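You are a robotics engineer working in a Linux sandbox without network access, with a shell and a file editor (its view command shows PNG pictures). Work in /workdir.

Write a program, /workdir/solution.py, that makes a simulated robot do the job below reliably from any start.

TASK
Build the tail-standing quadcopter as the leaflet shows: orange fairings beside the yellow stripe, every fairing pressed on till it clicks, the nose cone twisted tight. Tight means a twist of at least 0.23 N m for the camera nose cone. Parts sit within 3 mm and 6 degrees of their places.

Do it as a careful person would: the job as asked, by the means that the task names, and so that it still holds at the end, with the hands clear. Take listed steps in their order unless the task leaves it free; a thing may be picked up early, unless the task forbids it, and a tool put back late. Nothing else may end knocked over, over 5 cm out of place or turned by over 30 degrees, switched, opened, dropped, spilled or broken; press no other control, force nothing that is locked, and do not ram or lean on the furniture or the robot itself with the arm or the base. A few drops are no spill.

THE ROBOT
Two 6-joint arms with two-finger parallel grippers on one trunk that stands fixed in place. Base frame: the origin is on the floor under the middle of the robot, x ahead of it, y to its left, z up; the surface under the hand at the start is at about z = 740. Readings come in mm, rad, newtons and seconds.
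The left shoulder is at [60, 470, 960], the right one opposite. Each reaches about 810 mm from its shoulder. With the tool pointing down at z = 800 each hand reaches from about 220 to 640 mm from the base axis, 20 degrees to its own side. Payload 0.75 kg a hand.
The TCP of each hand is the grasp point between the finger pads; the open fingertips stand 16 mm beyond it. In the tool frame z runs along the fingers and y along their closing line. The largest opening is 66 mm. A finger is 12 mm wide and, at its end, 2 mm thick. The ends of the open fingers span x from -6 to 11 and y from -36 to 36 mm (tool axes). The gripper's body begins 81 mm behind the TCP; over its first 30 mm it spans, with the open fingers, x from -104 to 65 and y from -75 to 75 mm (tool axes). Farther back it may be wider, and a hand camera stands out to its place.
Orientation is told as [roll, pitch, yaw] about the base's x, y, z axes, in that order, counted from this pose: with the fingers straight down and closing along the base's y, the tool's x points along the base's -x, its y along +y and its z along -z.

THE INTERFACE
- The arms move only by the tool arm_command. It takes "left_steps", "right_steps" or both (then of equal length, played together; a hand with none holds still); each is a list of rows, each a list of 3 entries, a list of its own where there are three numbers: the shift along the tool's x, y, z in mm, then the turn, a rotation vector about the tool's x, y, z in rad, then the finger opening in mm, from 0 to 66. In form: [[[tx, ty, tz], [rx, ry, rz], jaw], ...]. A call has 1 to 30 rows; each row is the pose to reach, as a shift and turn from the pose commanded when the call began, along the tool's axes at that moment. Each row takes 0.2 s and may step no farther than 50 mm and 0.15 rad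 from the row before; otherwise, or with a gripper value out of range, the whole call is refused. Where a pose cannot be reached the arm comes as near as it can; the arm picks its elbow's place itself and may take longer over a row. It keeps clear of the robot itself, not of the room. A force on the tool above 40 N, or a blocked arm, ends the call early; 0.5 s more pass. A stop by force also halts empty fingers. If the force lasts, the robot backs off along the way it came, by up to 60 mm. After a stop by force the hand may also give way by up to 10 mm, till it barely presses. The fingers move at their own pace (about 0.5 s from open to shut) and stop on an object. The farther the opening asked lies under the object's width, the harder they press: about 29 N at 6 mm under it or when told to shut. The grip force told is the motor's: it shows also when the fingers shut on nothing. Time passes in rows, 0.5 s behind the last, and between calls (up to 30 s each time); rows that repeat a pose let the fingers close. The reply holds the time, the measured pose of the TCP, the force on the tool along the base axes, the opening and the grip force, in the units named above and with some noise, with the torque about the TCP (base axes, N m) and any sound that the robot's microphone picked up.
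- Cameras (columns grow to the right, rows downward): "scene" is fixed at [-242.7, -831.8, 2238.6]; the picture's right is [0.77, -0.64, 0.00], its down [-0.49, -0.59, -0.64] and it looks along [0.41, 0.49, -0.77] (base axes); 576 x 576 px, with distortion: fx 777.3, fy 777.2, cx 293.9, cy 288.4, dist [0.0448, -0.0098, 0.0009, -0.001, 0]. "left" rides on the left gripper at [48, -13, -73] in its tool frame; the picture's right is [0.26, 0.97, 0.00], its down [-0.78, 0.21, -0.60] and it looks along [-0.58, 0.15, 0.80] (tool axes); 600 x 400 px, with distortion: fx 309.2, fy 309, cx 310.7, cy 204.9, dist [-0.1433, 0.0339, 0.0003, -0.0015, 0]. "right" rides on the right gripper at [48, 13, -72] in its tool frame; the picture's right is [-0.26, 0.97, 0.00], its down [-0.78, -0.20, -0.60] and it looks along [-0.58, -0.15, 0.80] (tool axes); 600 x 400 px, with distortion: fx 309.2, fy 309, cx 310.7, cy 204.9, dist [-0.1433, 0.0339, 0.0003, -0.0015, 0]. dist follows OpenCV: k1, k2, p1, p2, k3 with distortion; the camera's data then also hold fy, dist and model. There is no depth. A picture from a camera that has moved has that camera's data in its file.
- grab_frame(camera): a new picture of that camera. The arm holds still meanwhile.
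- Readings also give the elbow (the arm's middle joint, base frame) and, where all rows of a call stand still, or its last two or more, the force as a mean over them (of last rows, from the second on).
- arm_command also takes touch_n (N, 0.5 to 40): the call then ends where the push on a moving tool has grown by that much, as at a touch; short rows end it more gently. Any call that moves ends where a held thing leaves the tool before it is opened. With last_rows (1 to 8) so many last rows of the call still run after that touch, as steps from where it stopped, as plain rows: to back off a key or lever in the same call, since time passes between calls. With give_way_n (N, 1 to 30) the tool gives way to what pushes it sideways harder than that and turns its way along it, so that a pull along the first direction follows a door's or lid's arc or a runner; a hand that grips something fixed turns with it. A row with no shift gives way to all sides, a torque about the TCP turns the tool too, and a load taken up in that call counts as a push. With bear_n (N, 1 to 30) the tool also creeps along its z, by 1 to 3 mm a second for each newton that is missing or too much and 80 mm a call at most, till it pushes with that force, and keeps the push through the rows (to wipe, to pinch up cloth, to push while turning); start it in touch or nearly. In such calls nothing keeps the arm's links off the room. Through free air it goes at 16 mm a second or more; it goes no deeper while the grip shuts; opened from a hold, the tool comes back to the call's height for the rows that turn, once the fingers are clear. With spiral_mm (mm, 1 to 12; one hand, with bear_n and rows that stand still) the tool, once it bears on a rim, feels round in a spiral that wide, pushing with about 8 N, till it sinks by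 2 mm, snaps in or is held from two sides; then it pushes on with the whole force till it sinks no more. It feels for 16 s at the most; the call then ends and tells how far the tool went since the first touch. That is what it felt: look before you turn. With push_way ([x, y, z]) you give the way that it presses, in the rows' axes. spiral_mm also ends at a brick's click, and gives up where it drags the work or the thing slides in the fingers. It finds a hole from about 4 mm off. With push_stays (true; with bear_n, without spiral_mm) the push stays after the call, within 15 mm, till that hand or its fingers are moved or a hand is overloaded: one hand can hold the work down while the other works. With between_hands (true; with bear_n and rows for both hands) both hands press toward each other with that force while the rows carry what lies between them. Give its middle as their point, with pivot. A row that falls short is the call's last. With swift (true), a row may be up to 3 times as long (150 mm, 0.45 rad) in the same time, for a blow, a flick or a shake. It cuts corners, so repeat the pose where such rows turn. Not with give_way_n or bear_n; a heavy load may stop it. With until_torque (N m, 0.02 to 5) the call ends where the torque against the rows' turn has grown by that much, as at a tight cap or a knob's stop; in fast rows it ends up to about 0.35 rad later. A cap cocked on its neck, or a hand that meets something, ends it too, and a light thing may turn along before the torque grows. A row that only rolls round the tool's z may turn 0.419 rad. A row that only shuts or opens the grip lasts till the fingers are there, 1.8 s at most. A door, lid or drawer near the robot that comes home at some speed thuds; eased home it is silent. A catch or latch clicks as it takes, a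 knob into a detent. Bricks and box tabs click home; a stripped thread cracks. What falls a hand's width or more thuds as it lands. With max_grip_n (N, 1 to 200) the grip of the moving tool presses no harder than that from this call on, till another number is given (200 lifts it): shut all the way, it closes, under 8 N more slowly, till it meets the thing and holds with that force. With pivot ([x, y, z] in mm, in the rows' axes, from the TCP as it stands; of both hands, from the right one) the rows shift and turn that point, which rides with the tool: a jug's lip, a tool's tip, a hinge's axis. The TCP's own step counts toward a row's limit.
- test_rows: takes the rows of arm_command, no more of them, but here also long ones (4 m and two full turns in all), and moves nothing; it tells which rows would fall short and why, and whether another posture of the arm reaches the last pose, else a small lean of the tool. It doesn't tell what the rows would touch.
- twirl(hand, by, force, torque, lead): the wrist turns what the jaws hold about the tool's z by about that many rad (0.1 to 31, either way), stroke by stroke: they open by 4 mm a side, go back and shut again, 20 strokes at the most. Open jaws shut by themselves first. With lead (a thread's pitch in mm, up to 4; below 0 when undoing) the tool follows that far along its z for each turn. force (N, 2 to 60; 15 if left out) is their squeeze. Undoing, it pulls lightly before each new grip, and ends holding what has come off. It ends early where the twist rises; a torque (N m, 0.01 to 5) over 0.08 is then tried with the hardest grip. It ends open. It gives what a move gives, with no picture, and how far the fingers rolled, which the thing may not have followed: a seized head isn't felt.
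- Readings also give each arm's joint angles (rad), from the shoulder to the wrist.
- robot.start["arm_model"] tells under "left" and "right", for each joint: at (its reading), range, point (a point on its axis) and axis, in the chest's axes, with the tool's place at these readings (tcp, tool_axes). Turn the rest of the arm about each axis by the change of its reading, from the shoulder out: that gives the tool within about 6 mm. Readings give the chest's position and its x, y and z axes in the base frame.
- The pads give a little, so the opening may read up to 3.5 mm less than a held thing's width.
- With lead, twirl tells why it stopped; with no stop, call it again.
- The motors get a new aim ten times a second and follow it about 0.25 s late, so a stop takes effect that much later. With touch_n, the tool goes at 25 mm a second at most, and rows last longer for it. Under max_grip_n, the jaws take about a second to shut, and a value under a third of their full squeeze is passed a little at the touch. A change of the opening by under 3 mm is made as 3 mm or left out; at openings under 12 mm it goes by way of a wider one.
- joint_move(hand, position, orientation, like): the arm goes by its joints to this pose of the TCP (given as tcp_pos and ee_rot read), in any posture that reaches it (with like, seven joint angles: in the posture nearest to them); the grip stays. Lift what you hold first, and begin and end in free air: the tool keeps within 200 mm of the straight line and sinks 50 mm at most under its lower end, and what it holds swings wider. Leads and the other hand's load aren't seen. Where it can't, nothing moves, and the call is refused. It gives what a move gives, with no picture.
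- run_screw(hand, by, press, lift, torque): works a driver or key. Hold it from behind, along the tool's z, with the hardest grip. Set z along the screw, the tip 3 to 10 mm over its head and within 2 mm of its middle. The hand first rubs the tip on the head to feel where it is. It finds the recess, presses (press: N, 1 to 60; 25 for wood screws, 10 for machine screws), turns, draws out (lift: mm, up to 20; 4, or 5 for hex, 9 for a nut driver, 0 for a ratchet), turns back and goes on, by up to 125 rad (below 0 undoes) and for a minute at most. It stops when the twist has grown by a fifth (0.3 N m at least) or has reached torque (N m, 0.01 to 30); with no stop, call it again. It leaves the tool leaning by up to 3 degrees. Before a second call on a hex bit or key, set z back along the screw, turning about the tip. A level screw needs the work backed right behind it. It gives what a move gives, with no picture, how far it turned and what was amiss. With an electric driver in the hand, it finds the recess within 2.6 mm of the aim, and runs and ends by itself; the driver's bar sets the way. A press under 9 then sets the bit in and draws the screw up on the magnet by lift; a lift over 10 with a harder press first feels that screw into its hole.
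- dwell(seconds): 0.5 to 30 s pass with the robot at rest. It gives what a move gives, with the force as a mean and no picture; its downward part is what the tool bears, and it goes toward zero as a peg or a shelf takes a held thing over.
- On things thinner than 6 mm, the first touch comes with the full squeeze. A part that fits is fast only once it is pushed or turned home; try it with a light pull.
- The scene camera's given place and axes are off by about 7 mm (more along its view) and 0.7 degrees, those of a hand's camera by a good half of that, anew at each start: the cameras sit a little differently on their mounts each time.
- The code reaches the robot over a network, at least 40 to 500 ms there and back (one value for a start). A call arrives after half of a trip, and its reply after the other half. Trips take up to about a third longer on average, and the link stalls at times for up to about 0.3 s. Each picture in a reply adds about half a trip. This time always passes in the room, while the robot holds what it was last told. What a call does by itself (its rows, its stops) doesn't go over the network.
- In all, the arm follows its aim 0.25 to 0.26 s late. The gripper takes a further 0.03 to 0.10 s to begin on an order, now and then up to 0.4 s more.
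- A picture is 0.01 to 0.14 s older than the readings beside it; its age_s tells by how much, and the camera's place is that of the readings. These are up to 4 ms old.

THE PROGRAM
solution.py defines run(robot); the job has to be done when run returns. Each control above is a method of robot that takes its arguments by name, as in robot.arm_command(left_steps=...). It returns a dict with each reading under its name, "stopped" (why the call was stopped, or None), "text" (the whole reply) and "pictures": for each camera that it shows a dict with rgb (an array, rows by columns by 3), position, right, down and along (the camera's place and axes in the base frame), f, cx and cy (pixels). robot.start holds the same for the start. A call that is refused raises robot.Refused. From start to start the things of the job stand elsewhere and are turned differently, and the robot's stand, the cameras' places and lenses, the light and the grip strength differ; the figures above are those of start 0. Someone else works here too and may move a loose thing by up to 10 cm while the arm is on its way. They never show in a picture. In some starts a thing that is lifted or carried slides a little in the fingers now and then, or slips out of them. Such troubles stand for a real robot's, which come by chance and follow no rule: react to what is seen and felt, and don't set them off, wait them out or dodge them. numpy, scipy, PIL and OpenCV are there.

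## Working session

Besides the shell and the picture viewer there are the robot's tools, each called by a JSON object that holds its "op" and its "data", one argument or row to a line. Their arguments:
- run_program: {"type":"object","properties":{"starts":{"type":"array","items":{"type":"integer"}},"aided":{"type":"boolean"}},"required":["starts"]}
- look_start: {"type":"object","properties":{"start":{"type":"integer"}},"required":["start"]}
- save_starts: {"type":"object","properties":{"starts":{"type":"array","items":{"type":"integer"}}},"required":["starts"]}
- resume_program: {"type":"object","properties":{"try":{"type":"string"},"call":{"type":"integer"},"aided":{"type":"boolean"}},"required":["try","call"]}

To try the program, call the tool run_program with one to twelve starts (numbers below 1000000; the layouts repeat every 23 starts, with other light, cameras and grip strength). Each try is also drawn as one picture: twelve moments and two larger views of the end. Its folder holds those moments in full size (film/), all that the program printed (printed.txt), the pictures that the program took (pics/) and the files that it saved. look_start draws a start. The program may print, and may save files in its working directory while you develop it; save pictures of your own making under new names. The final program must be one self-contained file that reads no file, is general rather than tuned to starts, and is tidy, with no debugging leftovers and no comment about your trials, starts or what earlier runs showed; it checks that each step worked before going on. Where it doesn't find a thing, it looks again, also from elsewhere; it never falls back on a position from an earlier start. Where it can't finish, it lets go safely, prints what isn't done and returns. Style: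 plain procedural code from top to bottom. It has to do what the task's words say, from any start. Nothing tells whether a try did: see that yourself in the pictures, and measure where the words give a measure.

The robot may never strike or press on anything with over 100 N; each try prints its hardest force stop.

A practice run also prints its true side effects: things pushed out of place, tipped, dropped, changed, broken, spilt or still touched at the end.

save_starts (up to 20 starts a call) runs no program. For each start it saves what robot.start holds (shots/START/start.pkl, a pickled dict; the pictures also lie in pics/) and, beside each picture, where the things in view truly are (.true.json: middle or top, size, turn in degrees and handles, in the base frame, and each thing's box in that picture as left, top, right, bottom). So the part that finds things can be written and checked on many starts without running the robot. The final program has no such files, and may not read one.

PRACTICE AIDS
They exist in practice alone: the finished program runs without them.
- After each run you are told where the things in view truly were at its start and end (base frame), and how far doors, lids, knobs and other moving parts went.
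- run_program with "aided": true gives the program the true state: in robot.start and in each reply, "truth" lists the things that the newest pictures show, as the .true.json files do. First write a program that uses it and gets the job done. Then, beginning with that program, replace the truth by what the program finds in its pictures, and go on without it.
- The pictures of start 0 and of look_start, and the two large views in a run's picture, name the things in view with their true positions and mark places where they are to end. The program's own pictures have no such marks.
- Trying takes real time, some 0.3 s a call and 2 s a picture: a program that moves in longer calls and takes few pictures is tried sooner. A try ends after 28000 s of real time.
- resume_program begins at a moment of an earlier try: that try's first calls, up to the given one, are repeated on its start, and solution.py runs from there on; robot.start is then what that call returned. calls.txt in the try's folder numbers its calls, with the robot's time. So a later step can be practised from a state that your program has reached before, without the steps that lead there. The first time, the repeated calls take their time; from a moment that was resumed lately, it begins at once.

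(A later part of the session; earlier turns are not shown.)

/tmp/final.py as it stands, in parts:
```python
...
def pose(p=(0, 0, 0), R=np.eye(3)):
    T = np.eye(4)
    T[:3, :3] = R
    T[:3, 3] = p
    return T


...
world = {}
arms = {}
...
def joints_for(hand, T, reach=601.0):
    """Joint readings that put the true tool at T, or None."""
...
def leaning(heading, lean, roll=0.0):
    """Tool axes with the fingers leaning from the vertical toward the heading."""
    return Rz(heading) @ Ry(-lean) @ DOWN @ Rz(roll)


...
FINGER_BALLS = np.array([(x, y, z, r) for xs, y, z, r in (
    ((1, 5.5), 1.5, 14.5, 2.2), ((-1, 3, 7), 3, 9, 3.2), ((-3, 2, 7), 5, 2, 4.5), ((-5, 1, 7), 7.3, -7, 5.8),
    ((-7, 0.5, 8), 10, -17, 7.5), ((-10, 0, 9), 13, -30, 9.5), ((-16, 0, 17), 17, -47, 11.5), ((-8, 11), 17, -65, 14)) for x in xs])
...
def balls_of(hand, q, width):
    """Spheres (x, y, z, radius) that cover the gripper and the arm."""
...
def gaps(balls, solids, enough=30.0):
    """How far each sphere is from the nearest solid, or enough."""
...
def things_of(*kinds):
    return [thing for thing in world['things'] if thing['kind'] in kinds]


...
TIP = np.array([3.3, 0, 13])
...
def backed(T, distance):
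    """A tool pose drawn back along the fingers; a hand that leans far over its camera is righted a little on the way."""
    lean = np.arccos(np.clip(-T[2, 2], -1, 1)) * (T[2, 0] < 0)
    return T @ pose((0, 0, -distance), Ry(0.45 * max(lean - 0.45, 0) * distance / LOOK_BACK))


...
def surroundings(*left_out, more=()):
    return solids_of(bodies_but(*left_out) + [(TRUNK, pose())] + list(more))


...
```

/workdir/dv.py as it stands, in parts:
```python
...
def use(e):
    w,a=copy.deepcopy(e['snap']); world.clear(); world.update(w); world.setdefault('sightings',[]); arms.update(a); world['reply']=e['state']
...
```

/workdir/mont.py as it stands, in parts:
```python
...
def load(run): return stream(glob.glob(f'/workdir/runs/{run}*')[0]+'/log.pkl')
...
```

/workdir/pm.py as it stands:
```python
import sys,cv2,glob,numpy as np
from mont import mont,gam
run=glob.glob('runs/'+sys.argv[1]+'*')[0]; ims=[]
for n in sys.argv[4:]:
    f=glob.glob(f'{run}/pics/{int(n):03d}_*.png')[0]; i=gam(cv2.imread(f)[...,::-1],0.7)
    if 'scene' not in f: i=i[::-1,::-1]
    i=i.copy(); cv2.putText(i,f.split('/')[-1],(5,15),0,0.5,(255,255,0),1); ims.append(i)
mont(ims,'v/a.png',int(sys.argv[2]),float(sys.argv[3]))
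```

View /workdir/v/a.png

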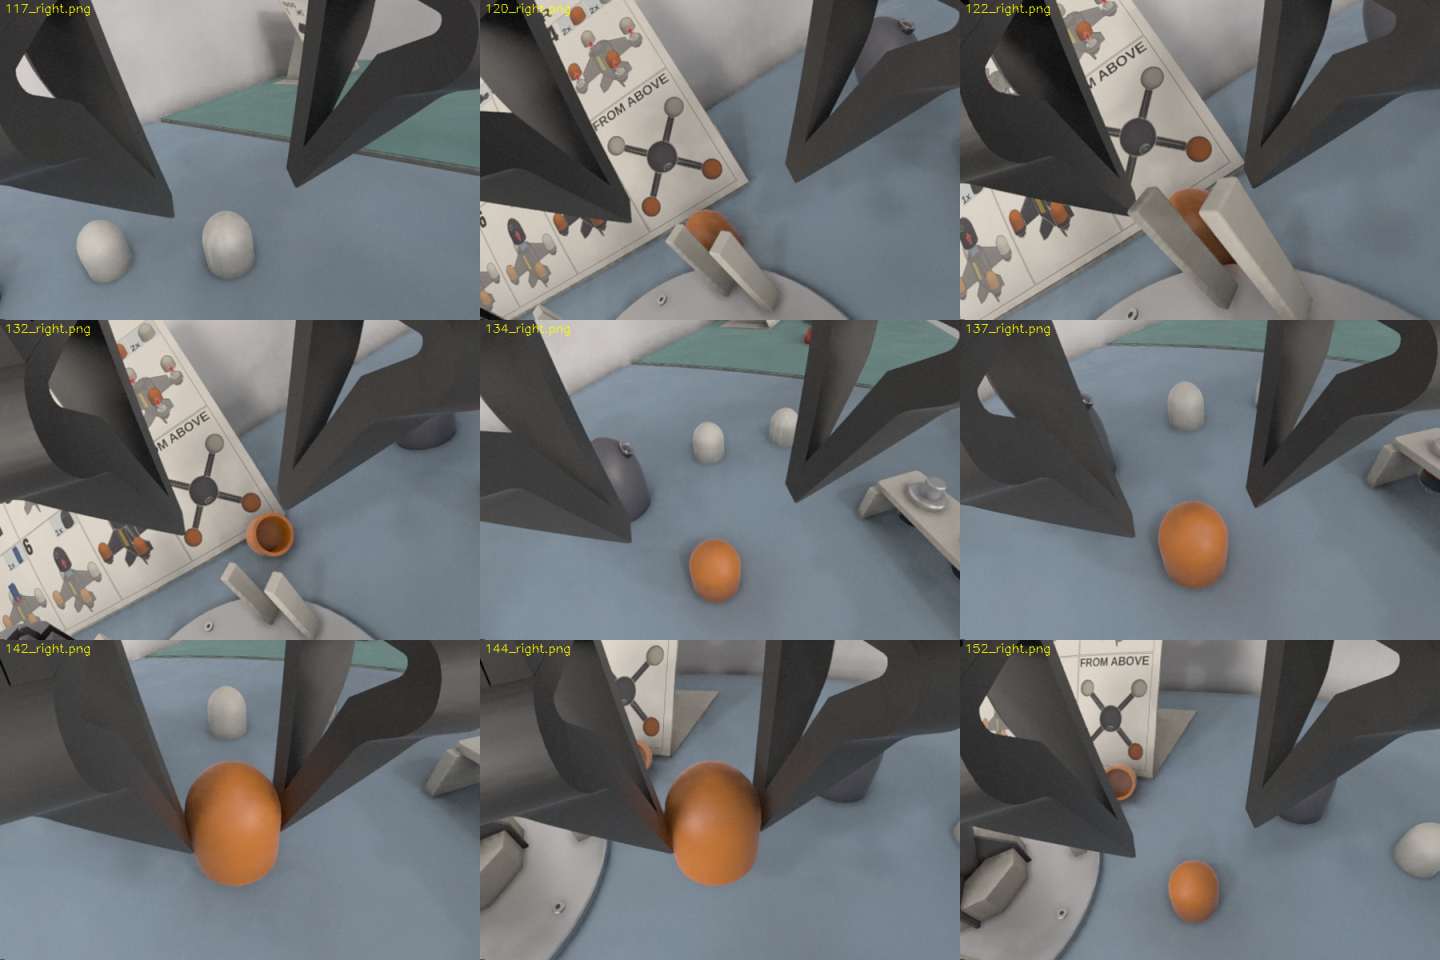

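View /workdir/v/b.png

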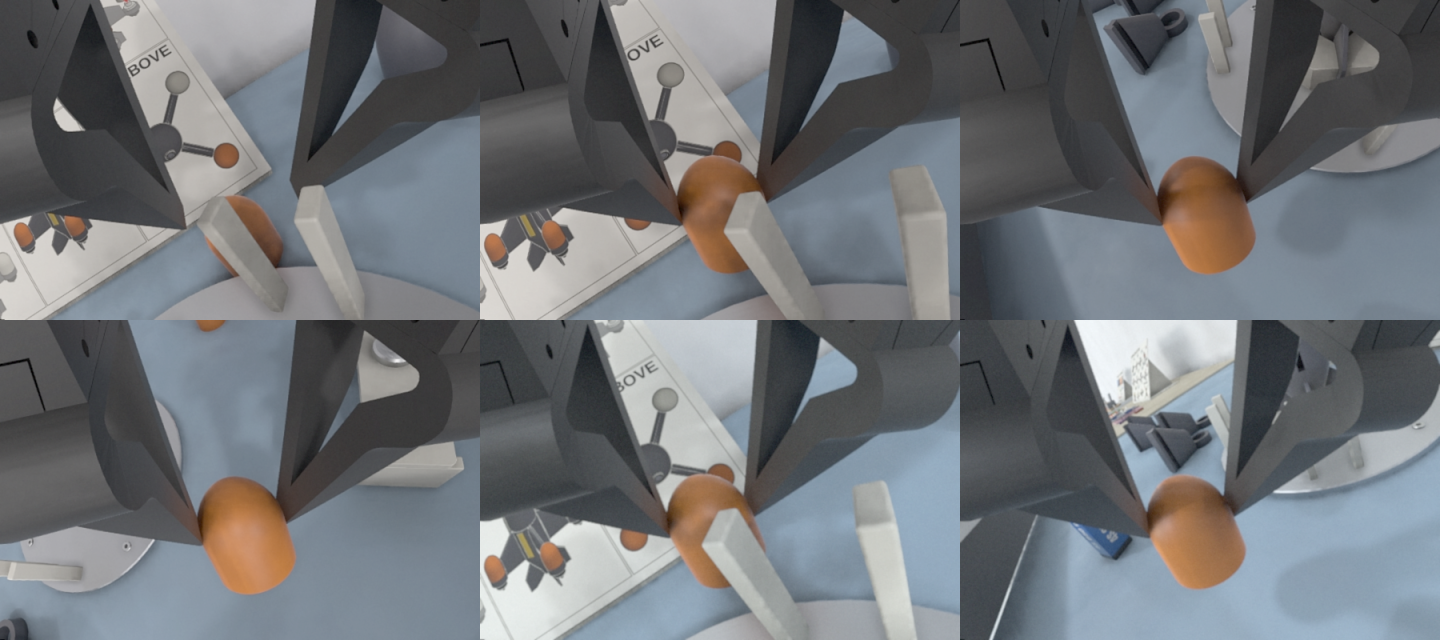

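```bash
cd /workdir; sed -n '88,108p' runs/049_start245/calls.txt | cut -c1-220; cat src/find.py
```

```text
88 218.8 s arm_command
89 220.2 s arm_command
90 221.2 s arm_command
91 222.9 s arm_command
92 225.1 s arm_command
93 225.2 s grab_frame
94 234.6 s arm_command
95 234.8 s grab_frame
96 237.1 s arm_command
97 237.2 s grab_frame
98 238.9 s arm_command
99 241.5 s arm_command
100 243.2 s arm_command
101 245.2 s arm_command
102 246.1 s joint_move
103 247.1 s arm_command
104 248.7 s arm_command
105 250.9 s arm_command
106 251.1 s grab_frame
107 258.5 s arm_command
108 258.6 s grab_frame


# ---------------------------------------------------------------- finding things by colour and outline

def corners_of(shape):
    return np.vstack([hull[3] for hull in shape['hulls']])


def resting(shape, up):
    """The pose in which a body rests on the table, with its middle over the origin and this direction of its own upward."""
    up = unit(np.array(up, float))
    across = unit(np.cross(up, [1e-6, 0, 1]))
    R = np.array([np.cross(across, up), across, up])
    return pose([*-(R @ middle_of(shape))[:2], -(corners_of(shape) @ up).min()], R)


def is_lying(T):
    return T[2, 2] < 0.7


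def stuffing_of(shape):
    """Points spread evenly through the inside of a body."""
    corners = corners_of(shape)
    points = np.random.default_rng(0).uniform(corners.min(0), corners.max(0), (20000, 3))
    inside = [(points @ planes[:, :3].T + planes[:, 3]).max(1) < -1 for planes, _, _, _ in shape['hulls']]
    return points[np.any(inside, 0)][:200]


def kind_of(shape, tint, count, period, span, standing, *fallen):
    """period is the turn after which it looks the same (0: any), and span the range of turns in which its outline is sought.
    standing lists its upright pose on the table, and fallen the directions of its own that point up when it has fallen over."""
    shape['stuffing'] = stuffing_of(shape)
    return dict(shape=shape, tint=tint, count=count, period=period, span=span, rests=standing + [resting(shape, up) for up in fallen])


FULL, QUARTER_TURN = 2 * np.pi, np.pi / 2
NOSE_DOWN = [(np.cos(tilt), 0, -np.sin(tilt)) for tilt in (0.15, 0.5, 0.85, 1.2)]
KINDS = dict(
    jig=kind_of(JIG, 'solid', 1, FULL, 0, [pose()]),
    leaflet=kind_of(LEAFLET, 'solid', 1, FULL, 1.4, [pose((-70, 0, 0))]),
    stand=kind_of(STAND, 'white', 1, np.pi, np.pi, [pose()]),
    battery=kind_of(BATTERY, 'blue', 1, QUARTER_TURN, QUARTER_TURN, [pose()], (1, 0, 0)),
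    orange=kind_of(FAIRING, 'orange', 2, 0, 0, [pose()], *NOSE_DOWN),
    cone=kind_of(CONE, 'dark', 1, FULL, 0, [pose()], (1, 0, -0.31)),
    white=kind_of(FAIRING, 'white', 2, 0, 0, [pose()], *NOSE_DOWN),
    wing=kind_of(WING, 'dark', 4, FULL, FULL, [pose((-45, 0, 0))], (0.169, 1, 0), (0.169, -1, 0)),
    motor=kind_of(MOTOR, 'solid', 4, 0, 0, [], (1, 0, 0.143), (0, 0, -1)))
TABLE_X, TABLE_Y = (240, 900), (-640, 560)
WORK_SPACE = new_shape()
add_hull(WORK_SPACE, list(itertools.product(TABLE_X, TABLE_Y, (0, 80))))


def table_grid(step):
    return np.array([(x, y, world['jig'][2, 3]) for x in np.arange(*TABLE_X, step) for y in np.arange(*TABLE_Y, step)])


def above(value, level, width):
    return np.clip((value - level) / width + 0.5, 0, 1)


def tints(view):
    """For each colour that matters, how well every pixel has it; colours are judged against that of the table."""
    if 'tints' not in view:
        level = np.log(view['tone'] + 4)
        points = table_grid(15)
        points = points[in_picture(view, pixels_of(view, points)) & ~hidden(points, view['T'][:3, 3], bodies_but(), 2.0)]
        table = sample(level, pixels_of(view, points)[None])[0] if len(points) else np.zeros((0, 3))
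        table = table[table[:, 0] - table[:, 2] < -0.12]
        colours = world.setdefault(('table', view['camera']), [])
        if len(table) >= (200 if colours else 20):
            colours.append(np.median(table, 0))
        level -= np.median(colours or [np.log([85, 100, 112])], 0).astype(np.float32)
        light, warmth = level.mean(2), level[..., 0] - level[..., 2]
        lime = level[..., 1] - (level[..., 0] + level[..., 2]) / 2
        dark = above(warmth - 3 * lime - 0.15 * light, 0.24, 0.16) * above(-light, 0.2, 0.2)
        dark *= above(-warmth, -0.36, 0.12) * above(warmth, -0.2, 0.15)
        white = above(warmth, 0.17, 0.12) * above(-warmth, -0.7, 0.2) * above(light + 4 * lime, -0.65, 0.3)
        view['tints'] = dict(dark=dark, white=white, solid=np.maximum(dark, above(warmth, 0.14, 0.12)),
                             orange=above(warmth, 0.9, 0.3), blue=above(-warmth, 0.2, 0.15),
                             yellow=above(warmth, 0.9, 0.3) * above(lime, 0.12, 0.1))
    return view['tints']


def things_of(*kinds):
    return [thing for thing in world['things'] if thing['kind'] in kinds]


def thing_at(*seat):
    return next((thing for thing in world['things'] if thing['seat'] == seat), None)


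def add_thing(kind, T, seat=None):
    """seat is None on the table, misses lists the holds with which a move failed, done tells that it is fitted for good,
    seen_in and clarity are the number and the clarity of the picture in which it was last measured,
    and faced tells that a cone's turn is known from seeing its lens face on."""
    world['things'].append(dict(kind=kind, T=T, seat=seat, misses=[], done=False, seen_in=0, clarity=0.0, faced=False))
    return world['things'][-1]


def forget(*gone):
    world['things'] = [thing for thing in world['things'] if not any(thing is lost for lost in gone)]


def is_known(thing):
    return any(thing is known for known in world['things'])


def missing(kind):
    return KINDS[kind]['count'] - len(things_of(kind))


def bodies_but(*left_out):
    """The jig and all known things, each as (shape, pose)."""
    things = [thing for thing in world['things'] if not any(thing is gone for gone in left_out)]
    return [(JIG, world['jig'])] + [(KINDS[thing['kind']]['shape'], thing['T']) for thing in things]


def on_level(view, pixel, height):
    """The point at this height that a pixel shows."""
    eye, ray = view['T'][:3, 3], view['T'][:3, :3] @ rays_of(view['lens'], pixel)[0]
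    return eye + ray * (height - eye[2]) / min(ray[2], -1e-3)


def colour_maps(view, kind, others):
    """What each pixel is worth inside a thing's outline, and what it costs just outside."""
    free = view['free'] & (cv2.dilate(cover(view, others), np.ones((3, 3), np.uint8)) == 0)
    if view['camera'] == 'scene':
        free &= cover(view, [(WORK_SPACE, pose((0, 0, world['jig'][2, 3])))]) > 0
    tint = tints(view)[KINDS[kind]['tint']] * free
    return np.dstack([2 * tint - free, tint]).astype(np.float32)


def slide(view, shape, poses, maps, reach, size=16):
    """Slide each pose across the table by up to reach mm. Gives the best fit of an outline to the colours, and its pose."""
    middle = apply(poses[0], middle_of(shape))
    centre = pixels_of(view, middle)
    shapes = [outlines(view, shape, T) for T in poses]
    if not all(shapes):
        return -1.0, poses[0]
    zoom = size / max(np.abs(polygon - centre).max() for polygons in shapes for polygon in polygons)
    half, rim = size + size // 8, np.ones((size // 4 + 1,) * 2, np.uint8)
    steps = int(reach * zoom * view['lens']['f'] / apply(inv(view['T']), middle)[2] + 0.7)
    patch = cv2.warpAffine(maps, np.c_[zoom * np.eye(2), half + steps - zoom * centre], (2 * (half + steps) + 1,) * 2)
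    gain, loss = cv2.split(patch)
    best = (-np.inf,)
    for T, polygons in zip(poses, shapes):
        inside = filled([(polygon - centre) * zoom + half for polygon in polygons], (2 * half + 1,) * 2).astype(np.float32)
        around = cv2.dilate(inside, rim) - inside
        score = (cv2.matchTemplate(gain, inside / inside.sum(), cv2.TM_CCORR)
                 - cv2.matchTemplate(loss, around / around.sum(), cv2.TM_CCORR))
        if score.max() > best[0]:
            best = score.max(), T, np.array(np.unravel_index(score.argmax(), score.shape))[::-1] - steps
    return best[0], pose(on_level(view, centre + best[2] / zoom, middle[2]) - middle) @ best[1]


def search(view, kind, rests, others):
    """Poses on the table at which the picture may show a thing of this kind beside the other bodies, with their scores."""
    shape = KINDS[kind]['shape']
    maps = colour_maps(view, kind, others)
    middle, extent = middle_of(shape), max(hull[2] for hull in shape['hulls'])
    step = max(60.0, 0.6 * extent)
    seen = cv2.integral(maps[..., 1])
    found = []
    for rest in rests:
        span = FULL if is_lying(rest) else KINDS[kind]['span']
        yaws = np.arange(-span / 2, span / 2 + 0.01, np.pi / 9)
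        for cell in table_grid(step):
            X = apply(inv(view['T']), cell + [0, 0, apply(rest, middle)[2]])
            if X[2] < max(50.0, 0.7 * np.hypot(X[0], X[1])):
                continue
            scale, centre = view['lens']['f'] / X[2], project(view['lens'], X)
            (u0, v0), (u1, v1) = np.clip([centre - 0.6 * step * scale, centre + 0.6 * step * scale], 0, maps.shape[1::-1]).astype(int)
            if seen[v1, u1] + seen[v0, u0] - seen[v0, u1] - seen[v1, u0] < 0.3 * (min(extent, 0.6 * step) * scale) ** 2:
                continue
            score, T = slide(view, shape, [pose(cell, Rz(yaw)) @ rest for yaw in yaws], maps, 0.6 * step)
            for fine in (0.15, 0.06):
                if score > 0.1:
                    spins = [0] if len(yaws) == 1 else fine * np.array([0, -1, 1, -2, 2])
                    score, T = slide(view, shape, [turned(T, spin, middle) for spin in spins], maps, 0.3 * extent, 32)
            x, y, _ = apply(T, middle)
            if score > 0.2 and TABLE_X[0] < x < TABLE_X[1] and TABLE_Y[0] < y < TABLE_Y[1]:
                found.append((score, T))
    best = []
    for score, T in sorted(found, key=lambda entry: -entry[0]):
        if all(np.abs(gap(T, better) / [4, 4, 4, 0.1, 0.1, 0.1]).max() > 1 for _, better in best):
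            best.append((score, T))
    return best[:8 * len(rests)]


def sharpness(view, T):
    """Pixels to the millimetre at a pose."""
    return view['lens']['f'] / np.linalg.norm(T[:3, 3] - view['T'][:3, 3])


def showing(view, shape, T, others):
    """The pixels at which points spread through a body show, and what share of those points they are."""
    points = apply(T, shape['stuffing'])
    X = apply(inv(view['T']), points)
    pixels = project(view['lens'], X)
    seen = np.flatnonzero((X[:, 2] > 0.6 * np.hypot(X[:, 0], X[:, 1])) & in_picture(view, pixels, 1))
    seen = seen[~hidden(points[seen], view['T'][:3, 3], others, 0.5)]
    return pixels[seen].round().astype(int), len(seen) / len(points)


def clarity(view, T, shown):
    """How well a picture tells a thing's place on the table: from near, from above and unhidden."""
    return sharpness(view, T) * unit(view['T'][:3, 3] - T[:3, 3])[2] * shown


def colour_share(view, kind, pixels):
    return tints(view)[KINDS[kind]['tint']][pixels[:, 1], pixels[:, 0]].mean() if len(pixels) else 0.0


def spread_about(point, T, sizes):
    """The covariance of the nudges of a pose that shift it and turn it about a point by these sizes."""
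    lever = np.eye(6)
    lever[:3, 3:] = np.cross(point - T[:3, 3], np.eye(3)).T
    return lever @ np.diag(sizes) ** 2 @ lever.T


def measure(view, kind, T, others, shift=4.0, spin=0.1, rise=0.7, rock=0.002):
    """Lay a resting thing's edges on the picture. Adds how much of it shows, and how much of that has its colour."""
    shape = KINDS[kind]['shape']
    if is_lying(T):
        rock = 0.15 if shape is FAIRING else 0.05
        spread = spread_about(apply(T, middle_of(shape)), T, [shift, shift, rise + 0.5, rock, rock, 1.5 * spin])
    else:
        spread = np.diag([shift, shift, rise, rock, rock, spin if KINDS[kind]['period'] else 1e-4]) ** 2
    far = np.clip((1.5 * max(shift, rise) + 1) * sharpness(view, T), 2.5, 9)
    fit = match(view, shape, T, spread, others, np.geomspace(far, 1.5, 5))
    pixels, fit['shown'] = showing(view, shape, fit['T'], others)
    fit['colour'] = colour_share(view, kind, pixels)
    return fit


def evidence(fit):
    """The edge samples that fit, less a part of those that don't."""
    return fit['count'] * (1.4 - 0.4 / max(fit['share'], 0.01))


def best_guess(view, kind, others):
    """The best fit of a thing of this kind on the table beside the other bodies, or None. Only close pictures show fallen things."""
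    shape, close, found = KINDS[kind]['shape'], view['camera'] in HANDS and world['ready'], []
    for score, T in search(view, kind, [rest for rest in KINDS[kind]['rests'] if close or not is_lying(rest)], others):
        if not is_lying(T) or clarity(view, T, 1.0) > 0.5:
            fit = measure(view, kind, T, others, 10.0 if kind == 'leaflet' else 4.0)
            fit['worth'] = score + fit['share'] * min(1, 0.5 + fit['shown']) - 0.15 * (is_lying(T) and kind != 'motor')
            sound = fit['share'] > 0.45 and fit['colour'] > 0.55 and fit['worth'] > 0.85
            if sound and gaps(balls_in(shape, fit['T']), solids_of(others)).min() > -7:
                found.append(fit)
    best = max(found, key=lambda fit: fit['worth'], default=None)
    if best and shape is FAIRING:
        rivals = [fit for fit in found if np.linalg.norm((fit['T'] - best['T'])[:3] @ [*middle_of(shape), 1]) < 25]
        return max(rivals, key=lambda fit: evidence(fit) + 40 * fit['worth'])
    return best


def discover(view, kind):
    """Add the thing of this kind that the picture shows best among those not yet known. Tells whether there is one."""
    fit = best_guess(view, kind, bodies_but())
    if fit:
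        add_thing(kind, fit['T']).update(seen_in=view['number'], fit=fit, clarity=0.5 * clarity(view, fit['T'], fit['shown']))
        note('found', view['camera'], kind, fit['T'][:3, 3], fit['T'][:3, 2], fit['worth'], fit['share'])
    return fit is not None
```

```bash
cd /workdir; cat src/vision.py | sed -n '95,365p'
```

```text
    corners = apply(T, corners)
    planes = ConvexHull(corners).equations
    planes = planes[np.unique(planes.round(3), axis=0, return_index=True)[1]]
    middle = corners.mean(0)
    shape['hulls'].append((planes, middle, np.linalg.norm(corners - middle, axis=1).max(), corners))


def add_box(shape, x, y, z, T=np.eye(4), step=1.5, foot=True):
    ring = [(x[0], y[0]), (x[1], y[0]), (x[1], y[1]), (x[0], y[1])]
    for level in z if foot else z[1:]:
        add_lines(shape, [(a, b, level) for a, b in ring], T, True, step)
    for a, b in ring:
        add_lines(shape, [(a, b, z[0]), (a, b, z[1])], T, step=step)
    add_hull(shape, [(a, b, level) for a, b in ring for level in z], T)


def add_lathe(shape, profile, T=np.eye(4), step=1.5):
    """A convex body of revolution about z; profile lists (radius, z) from the bottom up."""
    profile = np.array(profile, float)
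    rows = []
    for a, b in zip(profile, profile[1:]):
        n = max(1, int(np.linalg.norm(b - a) / step + 0.137))
        normal = unit(np.array([b[1] - a[1], a[0] - b[0]]))
        rows += [np.r_[a + (k + 0.5) / n * (b - a), normal] for k in range(n)]
    shape['lathes'].append((np.array(rows), T))
    coarse = profile[np.unique(np.linspace(0, len(profile) - 1, 6).round().astype(int))]
    a = np.arange(16) * np.pi / 8
    add_hull(shape, np.vstack([np.c_[r * np.cos(a), r * np.sin(a), z + 0 * a] for r, z in coarse]), T)


def add_loft(shape, first, second):
    """A convex body ruled between two closed curves with equally many points."""
    shape['lofts'].append((first, second))
    add_hull(shape, np.vstack([first[::4], second[::4]]))


def middle_of(shape):
    return np.mean([hull[1] for hull in shape['hulls']], 0)


def edges_seen_from(shape, eye):
    """All edge samples of a shape, with the outlines of its smooth parts as they appear from eye."""
    points, tangents = [shape['points']], [shape['tangents']]
    for rows, T in shape['lathes']:
        local = apply(inv(T), eye)
        r, z, nr, nz = rows.T
        cosine = (nr * r + nz * (z - local[2])) / np.maximum(nr * np.hypot(*local[:2]), 1e-9)
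        for side in (-1, 1):
            a = np.arctan2(local[1], local[0]) + side * np.arccos(np.clip(cosine, -1, 1))
            P = np.c_[r * np.cos(a), r * np.sin(a), z]
            tangent = unit(np.cross(np.c_[nr * np.cos(a), nr * np.sin(a), nz], P - local))
            points.append(apply(T, P))
            tangents.append(tangent @ T[:3, :3].T * (np.abs(cosine) < 1)[:, None])
    for first, second in shape['lofts']:
        normals = np.cross(np.roll(first, -1, 0) - first, second - first)
        front = ((first - eye) * normals).sum(1) > 0
        share = np.linspace(0.03, 0.97, 36)[:, None]
        for k in (np.argmax(front & ~np.roll(front, 1)), np.argmax(~front & np.roll(front, 1))):
            points.append(first[k] + share * (second[k] - first[k]))
            tangents.append(np.tile(unit(second[k] - first[k]), (len(share), 1)))
    return np.vstack(points), np.vstack(tangents)


def hidden(points, eye, bodies, swell=-0.25):
    """Which of the points cannot be seen from eye for the bodies, each a (shape, pose)."""
    out = np.zeros(len(points), bool)
    for shape, T in bodies:
        back = inv(T)
        start = apply(back, eye)
        rays = apply(back, points) - start
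        length = np.linalg.norm(rays, axis=1)
        for planes, middle, radius, _ in shape['hulls']:
            along = np.clip(rays @ (middle - start) / length ** 2, 0, 1)
            miss = np.linalg.norm(start + along[:, None] * rays - middle, axis=1)
            near = np.flatnonzero(~out & (miss < radius + max(swell, 0)))
            if len(near) == 0:
                continue
            slope = rays[near] @ planes[:, :3].T
            cross = (swell - planes[:, :3] @ start - planes[:, 3]) / np.where(np.abs(slope) < 1e-9, 1e-9, slope)
            enter = np.where(slope <= -1e-9, cross, 0).max(1)
            leave = np.where(slope > -1e-9, cross, 1).min(1)
            out[near[enter < np.minimum(leave, 1)]] = True
    return out


# ---------------------------------------------------------------- cameras

def project(lens, X):
    """Pixels of points given in a camera's frame."""
    z = np.maximum(X[..., 2], 1.0)
    x, y = np.clip(X[..., 0] / z, -2, 2), np.clip(X[..., 1] / z, -2, 2)
    k1, k2, p1, p2, k3 = lens['dist']
    r2 = x * x + y * y
    radial = 1 + r2 * (k1 + r2 * (k2 + r2 * k3))
    u = x * radial + 2 * p1 * x * y + p2 * (r2 + 2 * x * x)
    v = y * radial + p1 * (r2 + 2 * y * y) + 2 * p2 * x * y
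    return np.stack([lens['f'] * u + lens['cx'], lens['fy'] * v + lens['cy']], -1)


def rays_of(lens, pixels):
    K = np.array([[lens['f'], 0, lens['cx']], [0, lens['fy'], lens['cy']], [0, 0, 1]])
    xy = cv2.undistortPoints(np.asarray(pixels, float).reshape(-1, 1, 2), K, np.asarray(lens['dist'], float))[:, 0]
    return np.c_[xy, np.ones(len(xy))]


def make_view(picture):
    """A picture prepared for measuring, with the camera's pose as it is told."""
    axes = np.column_stack([picture['right'], picture['down'], picture['along']])
    told = pose(picture['position'], Rotation.from_matrix(axes).as_matrix())
    lens = dict(f=picture['f'], fy=picture.get('fy', picture['f']), cx=picture['cx'], cy=picture['cy'],
                dist=np.asarray(picture.get('dist', np.zeros(5)), float))
    rgb = np.asarray(picture['rgb']).astype(np.float32)
    return dict(rgb=rgb, tone=cv2.GaussianBlur(rgb, (0, 0), 0.6), lens=lens, told=told, T=told.copy(),
                free=np.ones(rgb.shape[:2], bool))


def pixels_of(view, points):
    return project(view['lens'], apply(inv(view['T']), points))


def in_picture(view, pixels, margin=3):
    height, width = view['free'].shape
    u, v = pixels[..., 0], pixels[..., 1]
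    inside = (u > margin) & (u < width - 1 - margin) & (v > margin) & (v < height - 1 - margin)
    return inside & view['free'][np.clip(v, 0, height - 1).round().astype(int), np.clip(u, 0, width - 1).round().astype(int)]


def sample(image, pixels):
    grid = pixels.astype(np.float32)
    return cv2.remap(image, grid[..., 0], grid[..., 1], cv2.INTER_LINEAR, borderMode=cv2.BORDER_REPLICATE)


def outlines(view, shape, T):
    """The polygons in the picture that a body's hulls cover."""
    polygons = []
    for _, middle, radius, corners in shape['hulls']:
        to_camera = inv(view['T']) @ T
        if len(corners) <= 24 and radius > 0.15 * np.linalg.norm(apply(to_camera, middle)):
            share = np.linspace(0, 0.5, 7)[:, None, None, None]
            corners = (corners * share + corners[:, None] * (1 - share)).reshape(-1, 3)
        X = apply(to_camera, corners)
        X = X[X[:, 2] > 0.45 * np.hypot(X[:, 0], X[:, 1])]
        if len(X) > 2:
            polygons.append(cv2.convexHull(project(view['lens'], X).astype(np.float32))[:, 0])
    return polygons


def filled(polygons, size):
    mask = np.zeros(size, np.uint8)
    for polygon in polygons:
        cv2.fillConvexPoly(mask, np.round(16 * polygon).astype(np.int32), 1, shift=4)
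    return mask


def cover(view, bodies):
    return filled([polygon for shape, T in bodies for polygon in outlines(view, shape, T)], view['free'].shape)


def visible_edges(view, shape, T, bodies):
    """Edge samples of one body that this view should show: indices, points, pixels and normals in the picture."""
    eye = view['T'][:3, 3]
    points, tangents = edges_seen_from(shape, apply(inv(T), eye))
    to_camera = inv(view['T']) @ T
    X = apply(to_camera, points)
    pixels = project(view['lens'], X)
    along = project(view['lens'], X + 0.1 * tangents @ to_camera[:3, :3].T) - pixels
    speed = np.linalg.norm(along, axis=1) * np.linalg.norm(X, axis=1) / (0.1 * view['lens']['f'])
    keep = np.flatnonzero((X[:, 2] > 15) & (speed > 0.2) & in_picture(view, pixels))
    keep = keep[~hidden(apply(T, points[keep]), eye, bodies)]
    return keep, points[keep], pixels[keep], unit(along[keep, ::-1] * [1, -1])


def edge_strength(view, pixels, normals, reach):
    """Contrast across each edge sample, at half-pixel offsets along its normal."""
    offsets = np.arange(-2 * reach - 4, 2 * reach + 5) * 0.5
    line = pixels[:, None] + offsets[None, :, None] * normals[:, None]
    side = normals[:, None, ::-1] * [1, -1]
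    tone = sum(sample(view['tone'], line + k * side) for k in (-1.2, 0, 1.2)) / 3
    change = np.linalg.norm(tone[:, 3:] - tone[:, :-3], axis=2) / np.sqrt(3)
    level = (tone[:, 3:] + tone[:, :-3]).mean(2) / 2
    return (offsets[3:] + offsets[:-3]) / 2, change, level


def find_edges(view, pixels, normals, reach):
    """Offset to the likeliest edge within reach pixels of each sample, and how much to trust it."""
    offsets, change, level = edge_strength(view, pixels, normals, int(np.ceil(reach)))
    middle = change[:, 1:-1]
    clear = np.clip((middle - 1.0) / (4 + 0.06 * level[:, 1:-1]), 0, None)
    peak = (middle >= change[:, :-2]) & (middle > change[:, 2:])
    worth = peak * clear / (1 + 0.5 * clear) * np.exp(-(offsets[1:-1] / reach) ** 2)
    k = worth.argmax(1)
    n = np.arange(len(k))
    a, b, c = change[n, k], change[n, k + 1], change[n, k + 2]
    offset = offsets[k + 1] + 0.5 * np.clip(0.5 * (a - c) / np.minimum(a - 2 * b + c, -1e-6), -0.5, 0.5)
    return offset, np.minimum(clear[n, k], 1) ** 2 * (worth[n, k] > 0)


def pixel_slopes(view, points, normals):
    """How far each point moves along its normal in the picture per mm along the base axes."""
    base = pixels_of(view, points)
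    return np.stack([((pixels_of(view, points + 0.01 * axis) - base) * normals).sum(1) / 0.01 for axis in np.eye(3)], 1)


def edge_maps(view, blur):
    """Edge contrast for eight directions of the normal, saturated so that faint edges count too."""
    if blur not in view:
        tone = cv2.GaussianBlur(view['rgb'], (0, 0), 1.0)
        gx, gy = (cv2.Sobel(tone, cv2.CV_32F, *d, scale=0.125) for d in ((1, 0), (0, 1)))
        xx, xy, yy = (gx * gx).mean(2), (gx * gy).mean(2), (gy * gy).mean(2)
        size = np.sqrt(xx + yy)
        clear = np.clip((size - 0.6) / (1.5 + 0.025 * tone.mean(2)), 0, 1) * view['free']
        angle = 0.5 * np.arctan2(2 * xy, xx - yy)
        maps = [(clear * np.cos(angle - k * np.pi / 8) ** 12).astype(np.float32) for k in range(8)]
        view[blur] = np.array([cv2.GaussianBlur(m, (0, 0), blur) - cv2.GaussianBlur(m, (0, 0), 3 * blur + 3) for m in maps])
    return view[blur]


def edge_score(view, pixels, normals, blur):
    """Mean edge response for sets of samples; the last axis but one runs over the samples."""
    maps = edge_maps(view, blur)
    way = np.round(np.arctan2(normals[..., 1], normals[..., 0]) * 8 / np.pi).astype(int) % 8
    u = np.clip(pixels[..., 0] + 0.5, 0, maps.shape[2] - 1).astype(int)
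    v = np.clip(pixels[..., 1] + 0.5, 0, maps.shape[1] - 1).astype(int)
    return (maps[way, v, u] * in_picture(view, pixels, 1)).mean(-1)


def scan(view, shape, poses, shifts, others):
    """The few poses, each moved by the best of the shifts, that lay a body's edges best on those of the picture."""
    trials = []
    for T in poses:
        _, points, _, normals = visible_edges(view, shape, T, [(shape, T)] + others)
        if len(points) > 20:
            every = len(points) // 120 + 1
            score = edge_score(view, pixels_of(view, apply(T, points[::every]) + shifts[:, None]), normals[::every], 2.0)
            trials.append((score.max(), pose(shifts[score.argmax()]) @ T))
    return [T for _, T in sorted(trials, key=lambda trial: -trial[0])[:8]]


def edge_terms(view, shape, T, bodies, reach):
    """For one body in one view: offsets of the edges found, their weights, and their slopes by a nudge of the body."""
    _, points, pixels, normals = visible_edges(view, shape, T, bodies)
    if len(points) < 6:
        return np.zeros((0, 6)), np.zeros(0), np.zeros(0)
    offsets, weights = find_edges(view, pixels, normals, reach)
    points = apply(T, points)
    slopes = pixel_slopes(view, points, normals)
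    return np.c_[slopes, np.cross(points - T[:3, 3], slopes)], offsets, weights


def match(view, shape, T, spread, others=(), reaches=(5, 4, 3, 2, 1.5), guess=None):
    """The pose that lays a body's edges on those of the picture, what they tell of it, and the share that fits.

    spread is the covariance of the nudge that may lead from the guess to the true pose."""
    guess = T if guess is None else guess
    belief = np.linalg.inv(spread)
    for reach in reaches:
        J, offsets, weights = edge_terms(view, shape, T, [(shape, T)] + list(others), reach)
        step, misfit, known = np.zeros(6), offsets, np.zeros((6, 6))
        for k in range(5):
            width = max(0.6, reach / (1 + 0.7 * k))
            trust = weights / (1 + (misfit / width) ** 2) ** 2 / width ** 2
            known = J.T @ (J * trust[:, None])
            step = np.linalg.solve(known + belief, J.T @ (trust * offsets) - belief @ gap(T, guess))
            misfit = offsets - J @ step
        T = nudged(T, step)
    good = (weights * (np.abs(misfit) < 0.7)).sum()
    return dict(T=T, known=known, share=good / max(len(weights), 1), count=good)


def spread_of(shift, angle):
    return np.diag(np.r_[np.ones(3) * shift, np.ones(3) * angle] ** 2)
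```

```bash
cd /workdir; cat > solution.py <<'E'
def run(robot):
    print(robot.start['text'][-900:])
    robot.grab_frame(camera='right')
    r=robot.dwell(seconds=1.0); print(r['right_gripper_width'],r['right_grasp_force'],r['right_wrist_force'])
    robot.grab_frame(camera='right')
E
```

```text
(no output)
```

{"op": "resume_program", "data": {
  "try": "049_start245",
  "call": 100
}}

```text
start 245: the program ran to its end; ended at 245 s after 3 calls; force stops 0; side effects: ts pod2 is still touched; picture: runs/051_start245/film.png
truly, at the start (base frame, mm): wing middle [435.0, 144.0, 772.0], turned 25.0 degrees; wing motor middle [336.0, -192.0, 771.0], turned 38.0 degrees; wing middle [479.0, 215.0, 772.0], turned 5.0 degrees; wing motor middle [369.0, -235.0, 771.0], turned 38.0 degrees; wing middle [434.0, 296.0, 772.0], turned -32.0 degrees; wing motor middle [401.0, -277.0, 771.0], turned 38.0 degrees; wing middle [463.0, 405.0, 772.0], turned -15.0 degrees; wing motor middle [434.0, -320.0, 771.0], turned 38.0 degrees; blue battery middle [638.0, -175.0, 777.0], turned -69.0 degrees; white fairing middle [654.0, -122.0, 761.0], turned 3.0 degrees; white fairing middle [639.0, -361.0, 761.0], turned 34.0 degrees; orange fairing middle [637.0, -53.0, 761.0], turned -34.0 degrees; orange fairing middle [573.0, -223.0, 761.0], turned 16.0 degrees; camera nose cone middle [688.0, -260.0, 778.0], turned -57.0 degrees; striped fuselage middle [525.0, 0.0, 812.0], turned -90.0 degrees; motor stand middle [385.0, -256.0, 759.0], turned -52.0 degrees
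truly, at the end (base frame, mm): wing middle [435.0, 144.0, 772.0], turned 25.0 degrees; wing motor middle [336.0, -192.0, 771.0], turned 38.0 degrees; wing middle [479.0, 215.0, 772.0], turned 5.0 degrees; wing motor middle [369.0, -235.0, 771.0], turned 38.0 degrees; wing middle [434.0, 296.0, 772.0], turned -32.0 degrees; wing motor middle [401.0, -277.0, 771.0], turned 38.0 degrees; wing middle [463.0, 405.0, 772.0], turned -15.0 degrees; wing motor middle [434.0, -320.0, 771.0], turned 38.0 degrees; blue battery middle [290.0, 57.0, 777.0], turned 29.0 degrees; white fairing middle [563.0, -422.0, 761.0], turned -57.0 degrees; white fairing middle [639.0, -361.0, 761.0], turned 34.0 degrees; orange fairing middle [641.0, -46.0, 762.0], turned -28.0 degrees; orange fairing middle [573.0, -223.0, 761.0], turned 16.0 degrees; camera nose cone middle [688.0, -260.0, 778.0], turned -57.0 degrees; striped fuselage middle [525.0, 0.0, 812.0], turned -90.0 degrees; leaflet middle [790.0, 111.0, 873.0], turned -91.0 degrees
clock: 243.2
left_tcp_pos: [271.4, 534.8, 1090.6]
left_ee_rot: [0.004, -0.443, 0.299]
left_wrist_force: [0.0, -0.7, 0.1]
left_mean force: [0.06, 0.14, 0.1]
left_moment: [0.03, 0.01, -0.04]
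left_gripper_width: 66.1
left_grasp_force: 0.0
left_joint angles: [-0.291, -0.749, 0.0, 2.149, -0.005, 1.297, 0.005]
left_elbow: [-93.8, 424.2, 1219.9]
right_tcp_pos: [631.2, -50.3, 774.6]
right_ee_rot: [0.446, -0.663, -0.157]
right_wrist_force: [-5.1, -3.3, 4.3]
right_mean force: [-7.17, -5.38, 4.86]
right_moment: [-0.14, 0.15, -0.01]
right_gripper_width: 32.5
right_grasp_force: 29.4
right_joint angles: [0.665, 1.115, 0.0, 0.873, -0.298, 0.394, 0.895]
right_elbow: [293.2, -286.8, 1038.1]
right joints allow a turn about the tool's z of: [2.094, -3.84]
chest position: [-0.0, -0.1, 959.7]
chest axes: [[1.0, 0.0, 0.0001], [0.0, 1.0, 0.0], [-0.0001, 0.0, 1.0]]
32.5 28.9 [-4.7, -3.3, 4.2]
```

```bash
cd /workdir; ls runs/051_start245/pics; python3 pm.py 051_start245 2 1.3 $(ls runs/051_start245/pics | grep png | cut -c1-3 | tail -1)
```

```text
127_right.json
127_right.png
129_right.json
129_right.png
```

View /workdir/v/a.png

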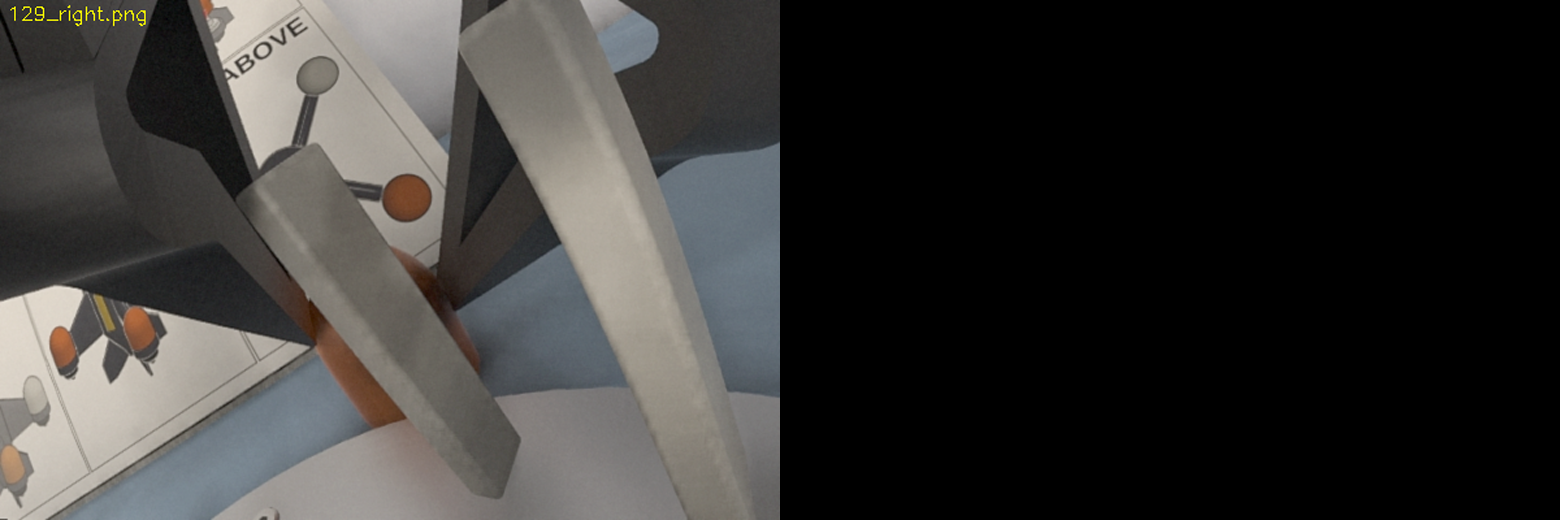

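```bash
cd /workdir; cat > t47.py <<'E'
from dv import *
from scipy.optimize import differential_evolution
use(load('046_start222')[35]); arms['right']['held']=None
for t in things_of('orange'):
    if t['seat']: t.update(seat=None,T=pose((641.7,-50.7,740.6))); th=t
solids=surroundings(th); T=th['T']; nf=2*len(FINGER_BALLS)
def ev(p,z,bite,op,full=False):
    head,lean,roll=p
    R=leaning(D(head),D(lean),D(roll)); tool=pose(T[:3,3]+[0,0,z]-R@(TIP-[0,0,bite]),R)
    q=joints_for('right',tool,603)
    if q is None: return 50
    def room(q,op):
        b=balls_of('right',q,op); g=np.minimum(gaps(b,solids),b[:,2]-b[:,3]-world['jig'][2,3]); return g[:nf].min(),g[nf:].min()
    r=np.array([room(q,op),room(q,33.6)]).min(0)
    back=[joints_for('right',backed(tool,d),603) for d in (12,25,55)]
    if any(b is None for b in back): return 50
    rb=np.array([room(b,op) for b in back]).min(0)
    if full: return (*r,*rb,np.degrees(np.arcsin(R[2,1])),q[1],q[2])
    return -min(r[0],rb[0],r[1]/2,rb[1]/2)
for rr in ((15,40),(40,70),(-70,-15),(110,250)):
  for z,bite in ((24,0),(24,5),(20,5),(16,5),(20,10)):
    s=differential_evolution(ev,[(0,90),(25,72),rr],args=(z,bite,42),seed=1,maxiter=25,popsize=12,polish=False,tol=1e-3)
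    if s.fun<49: print(rr,z,bite,'%.1f'%-s.fun,s.x.round(),np.array(ev(s.x,z,bite,42,True)),flush=True)
E
time python3 t47.py
```

```text
(15, 40) 24 0 1.9 [34. 36. 40.] [ 1.91  4.95  3.83 11.84 22.43  1.21  0.6 ]
(15, 40) 24 5 0.6 [22. 41. 34.] [ 0.64  1.28  2.89  1.28 21.83  1.2   0.68]
(15, 40) 20 5 0.6 [21. 42. 36.] [ 0.62  1.3   2.23  1.25 22.97  1.2   0.71]
(15, 40) 16 5 -0.8 [24. 41. 35.] [-0.83 -1.08 -0.82  0.96 22.2   1.21  0.68]
(15, 40) 20 10 -0.8 [23. 43. 36.] [-0.84 -0.6  -0.82  1.59 23.47  1.21  0.7 ]
(40, 70) 24 0 3.5 [42. 37. 49.] [ 3.52  7.04  6.01 14.2  27.15  1.21  0.63]
(40, 70) 24 5 2.1 [53. 42. 70.] [ 2.35  4.2   6.39 12.16 38.69  1.21  0.66]
(40, 70) 20 5 -0.1 [37. 38. 60.] [-0.11  0.47  5.45  5.89 32.49  1.21  0.65]
(40, 70) 16 5 -1.7 [24. 41. 40.] [-1.69 -0.17  0.87  1.75 24.79  1.21  0.68]
(40, 70) 20 10 -1.6 [26. 42. 40.] [-1.57 -3.04  0.59 -1.35 25.36  1.21  0.69]
(-70, -15) 24 0 -3.7 [ 26.  42. -15.] [-3.72 -7.46 -3.66 -7.24 -9.92  1.16  0.76]
(-70, -15) 24 5 -2.9 [ 24.  66. -16.] [ -2.45  -5.78  -2.89  -2.64 -14.66   1.13   1.11]
(-70, -15) 20 5 -2.9 [ 24.  64. -16.] [ -2.45  -5.87  -2.92  -3.58 -14.06   1.13   1.08]
(-70, -15) 16 5 -3.0 [ 24.  62. -15.] [ -2.48  -5.94  -2.96  -4.54 -13.48   1.14   1.06]
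(-70, -15) 20 10 -3.8 [ 24.  64. -15.] [ -3.76  -7.52  -0.73  -7.52 -13.4    1.15   1.04]
(110, 250) 24 0 3.8 [ 63.  47. 111.] [ 3.8   7.63  6.7  15.77 43.32  1.2   0.73]
(110, 250) 24 5 2.6 [ 54.  40. 250.] [  2.62   5.37   4.67   6.56 -37.45   1.21   0.66]
(110, 250) 20 5 -2.9 [ 28.  41. 185.] [-2.85 -4.92 -2.88 -5.77 -3.43  1.18  0.76]
(110, 250) 16 5 -2.9 [ 28.  40. 191.] [-2.86 -2.95 -2.77 -5.75 -6.99  1.2   0.71]
(110, 250) 20 10 -2.9 [ 28.  40. 191.] [-2.86 -2.04 -2.86 -5.72 -7.03  1.21  0.7 ]
real	0m16.952s
user	0m17.086s
sys	0m0.164s
```

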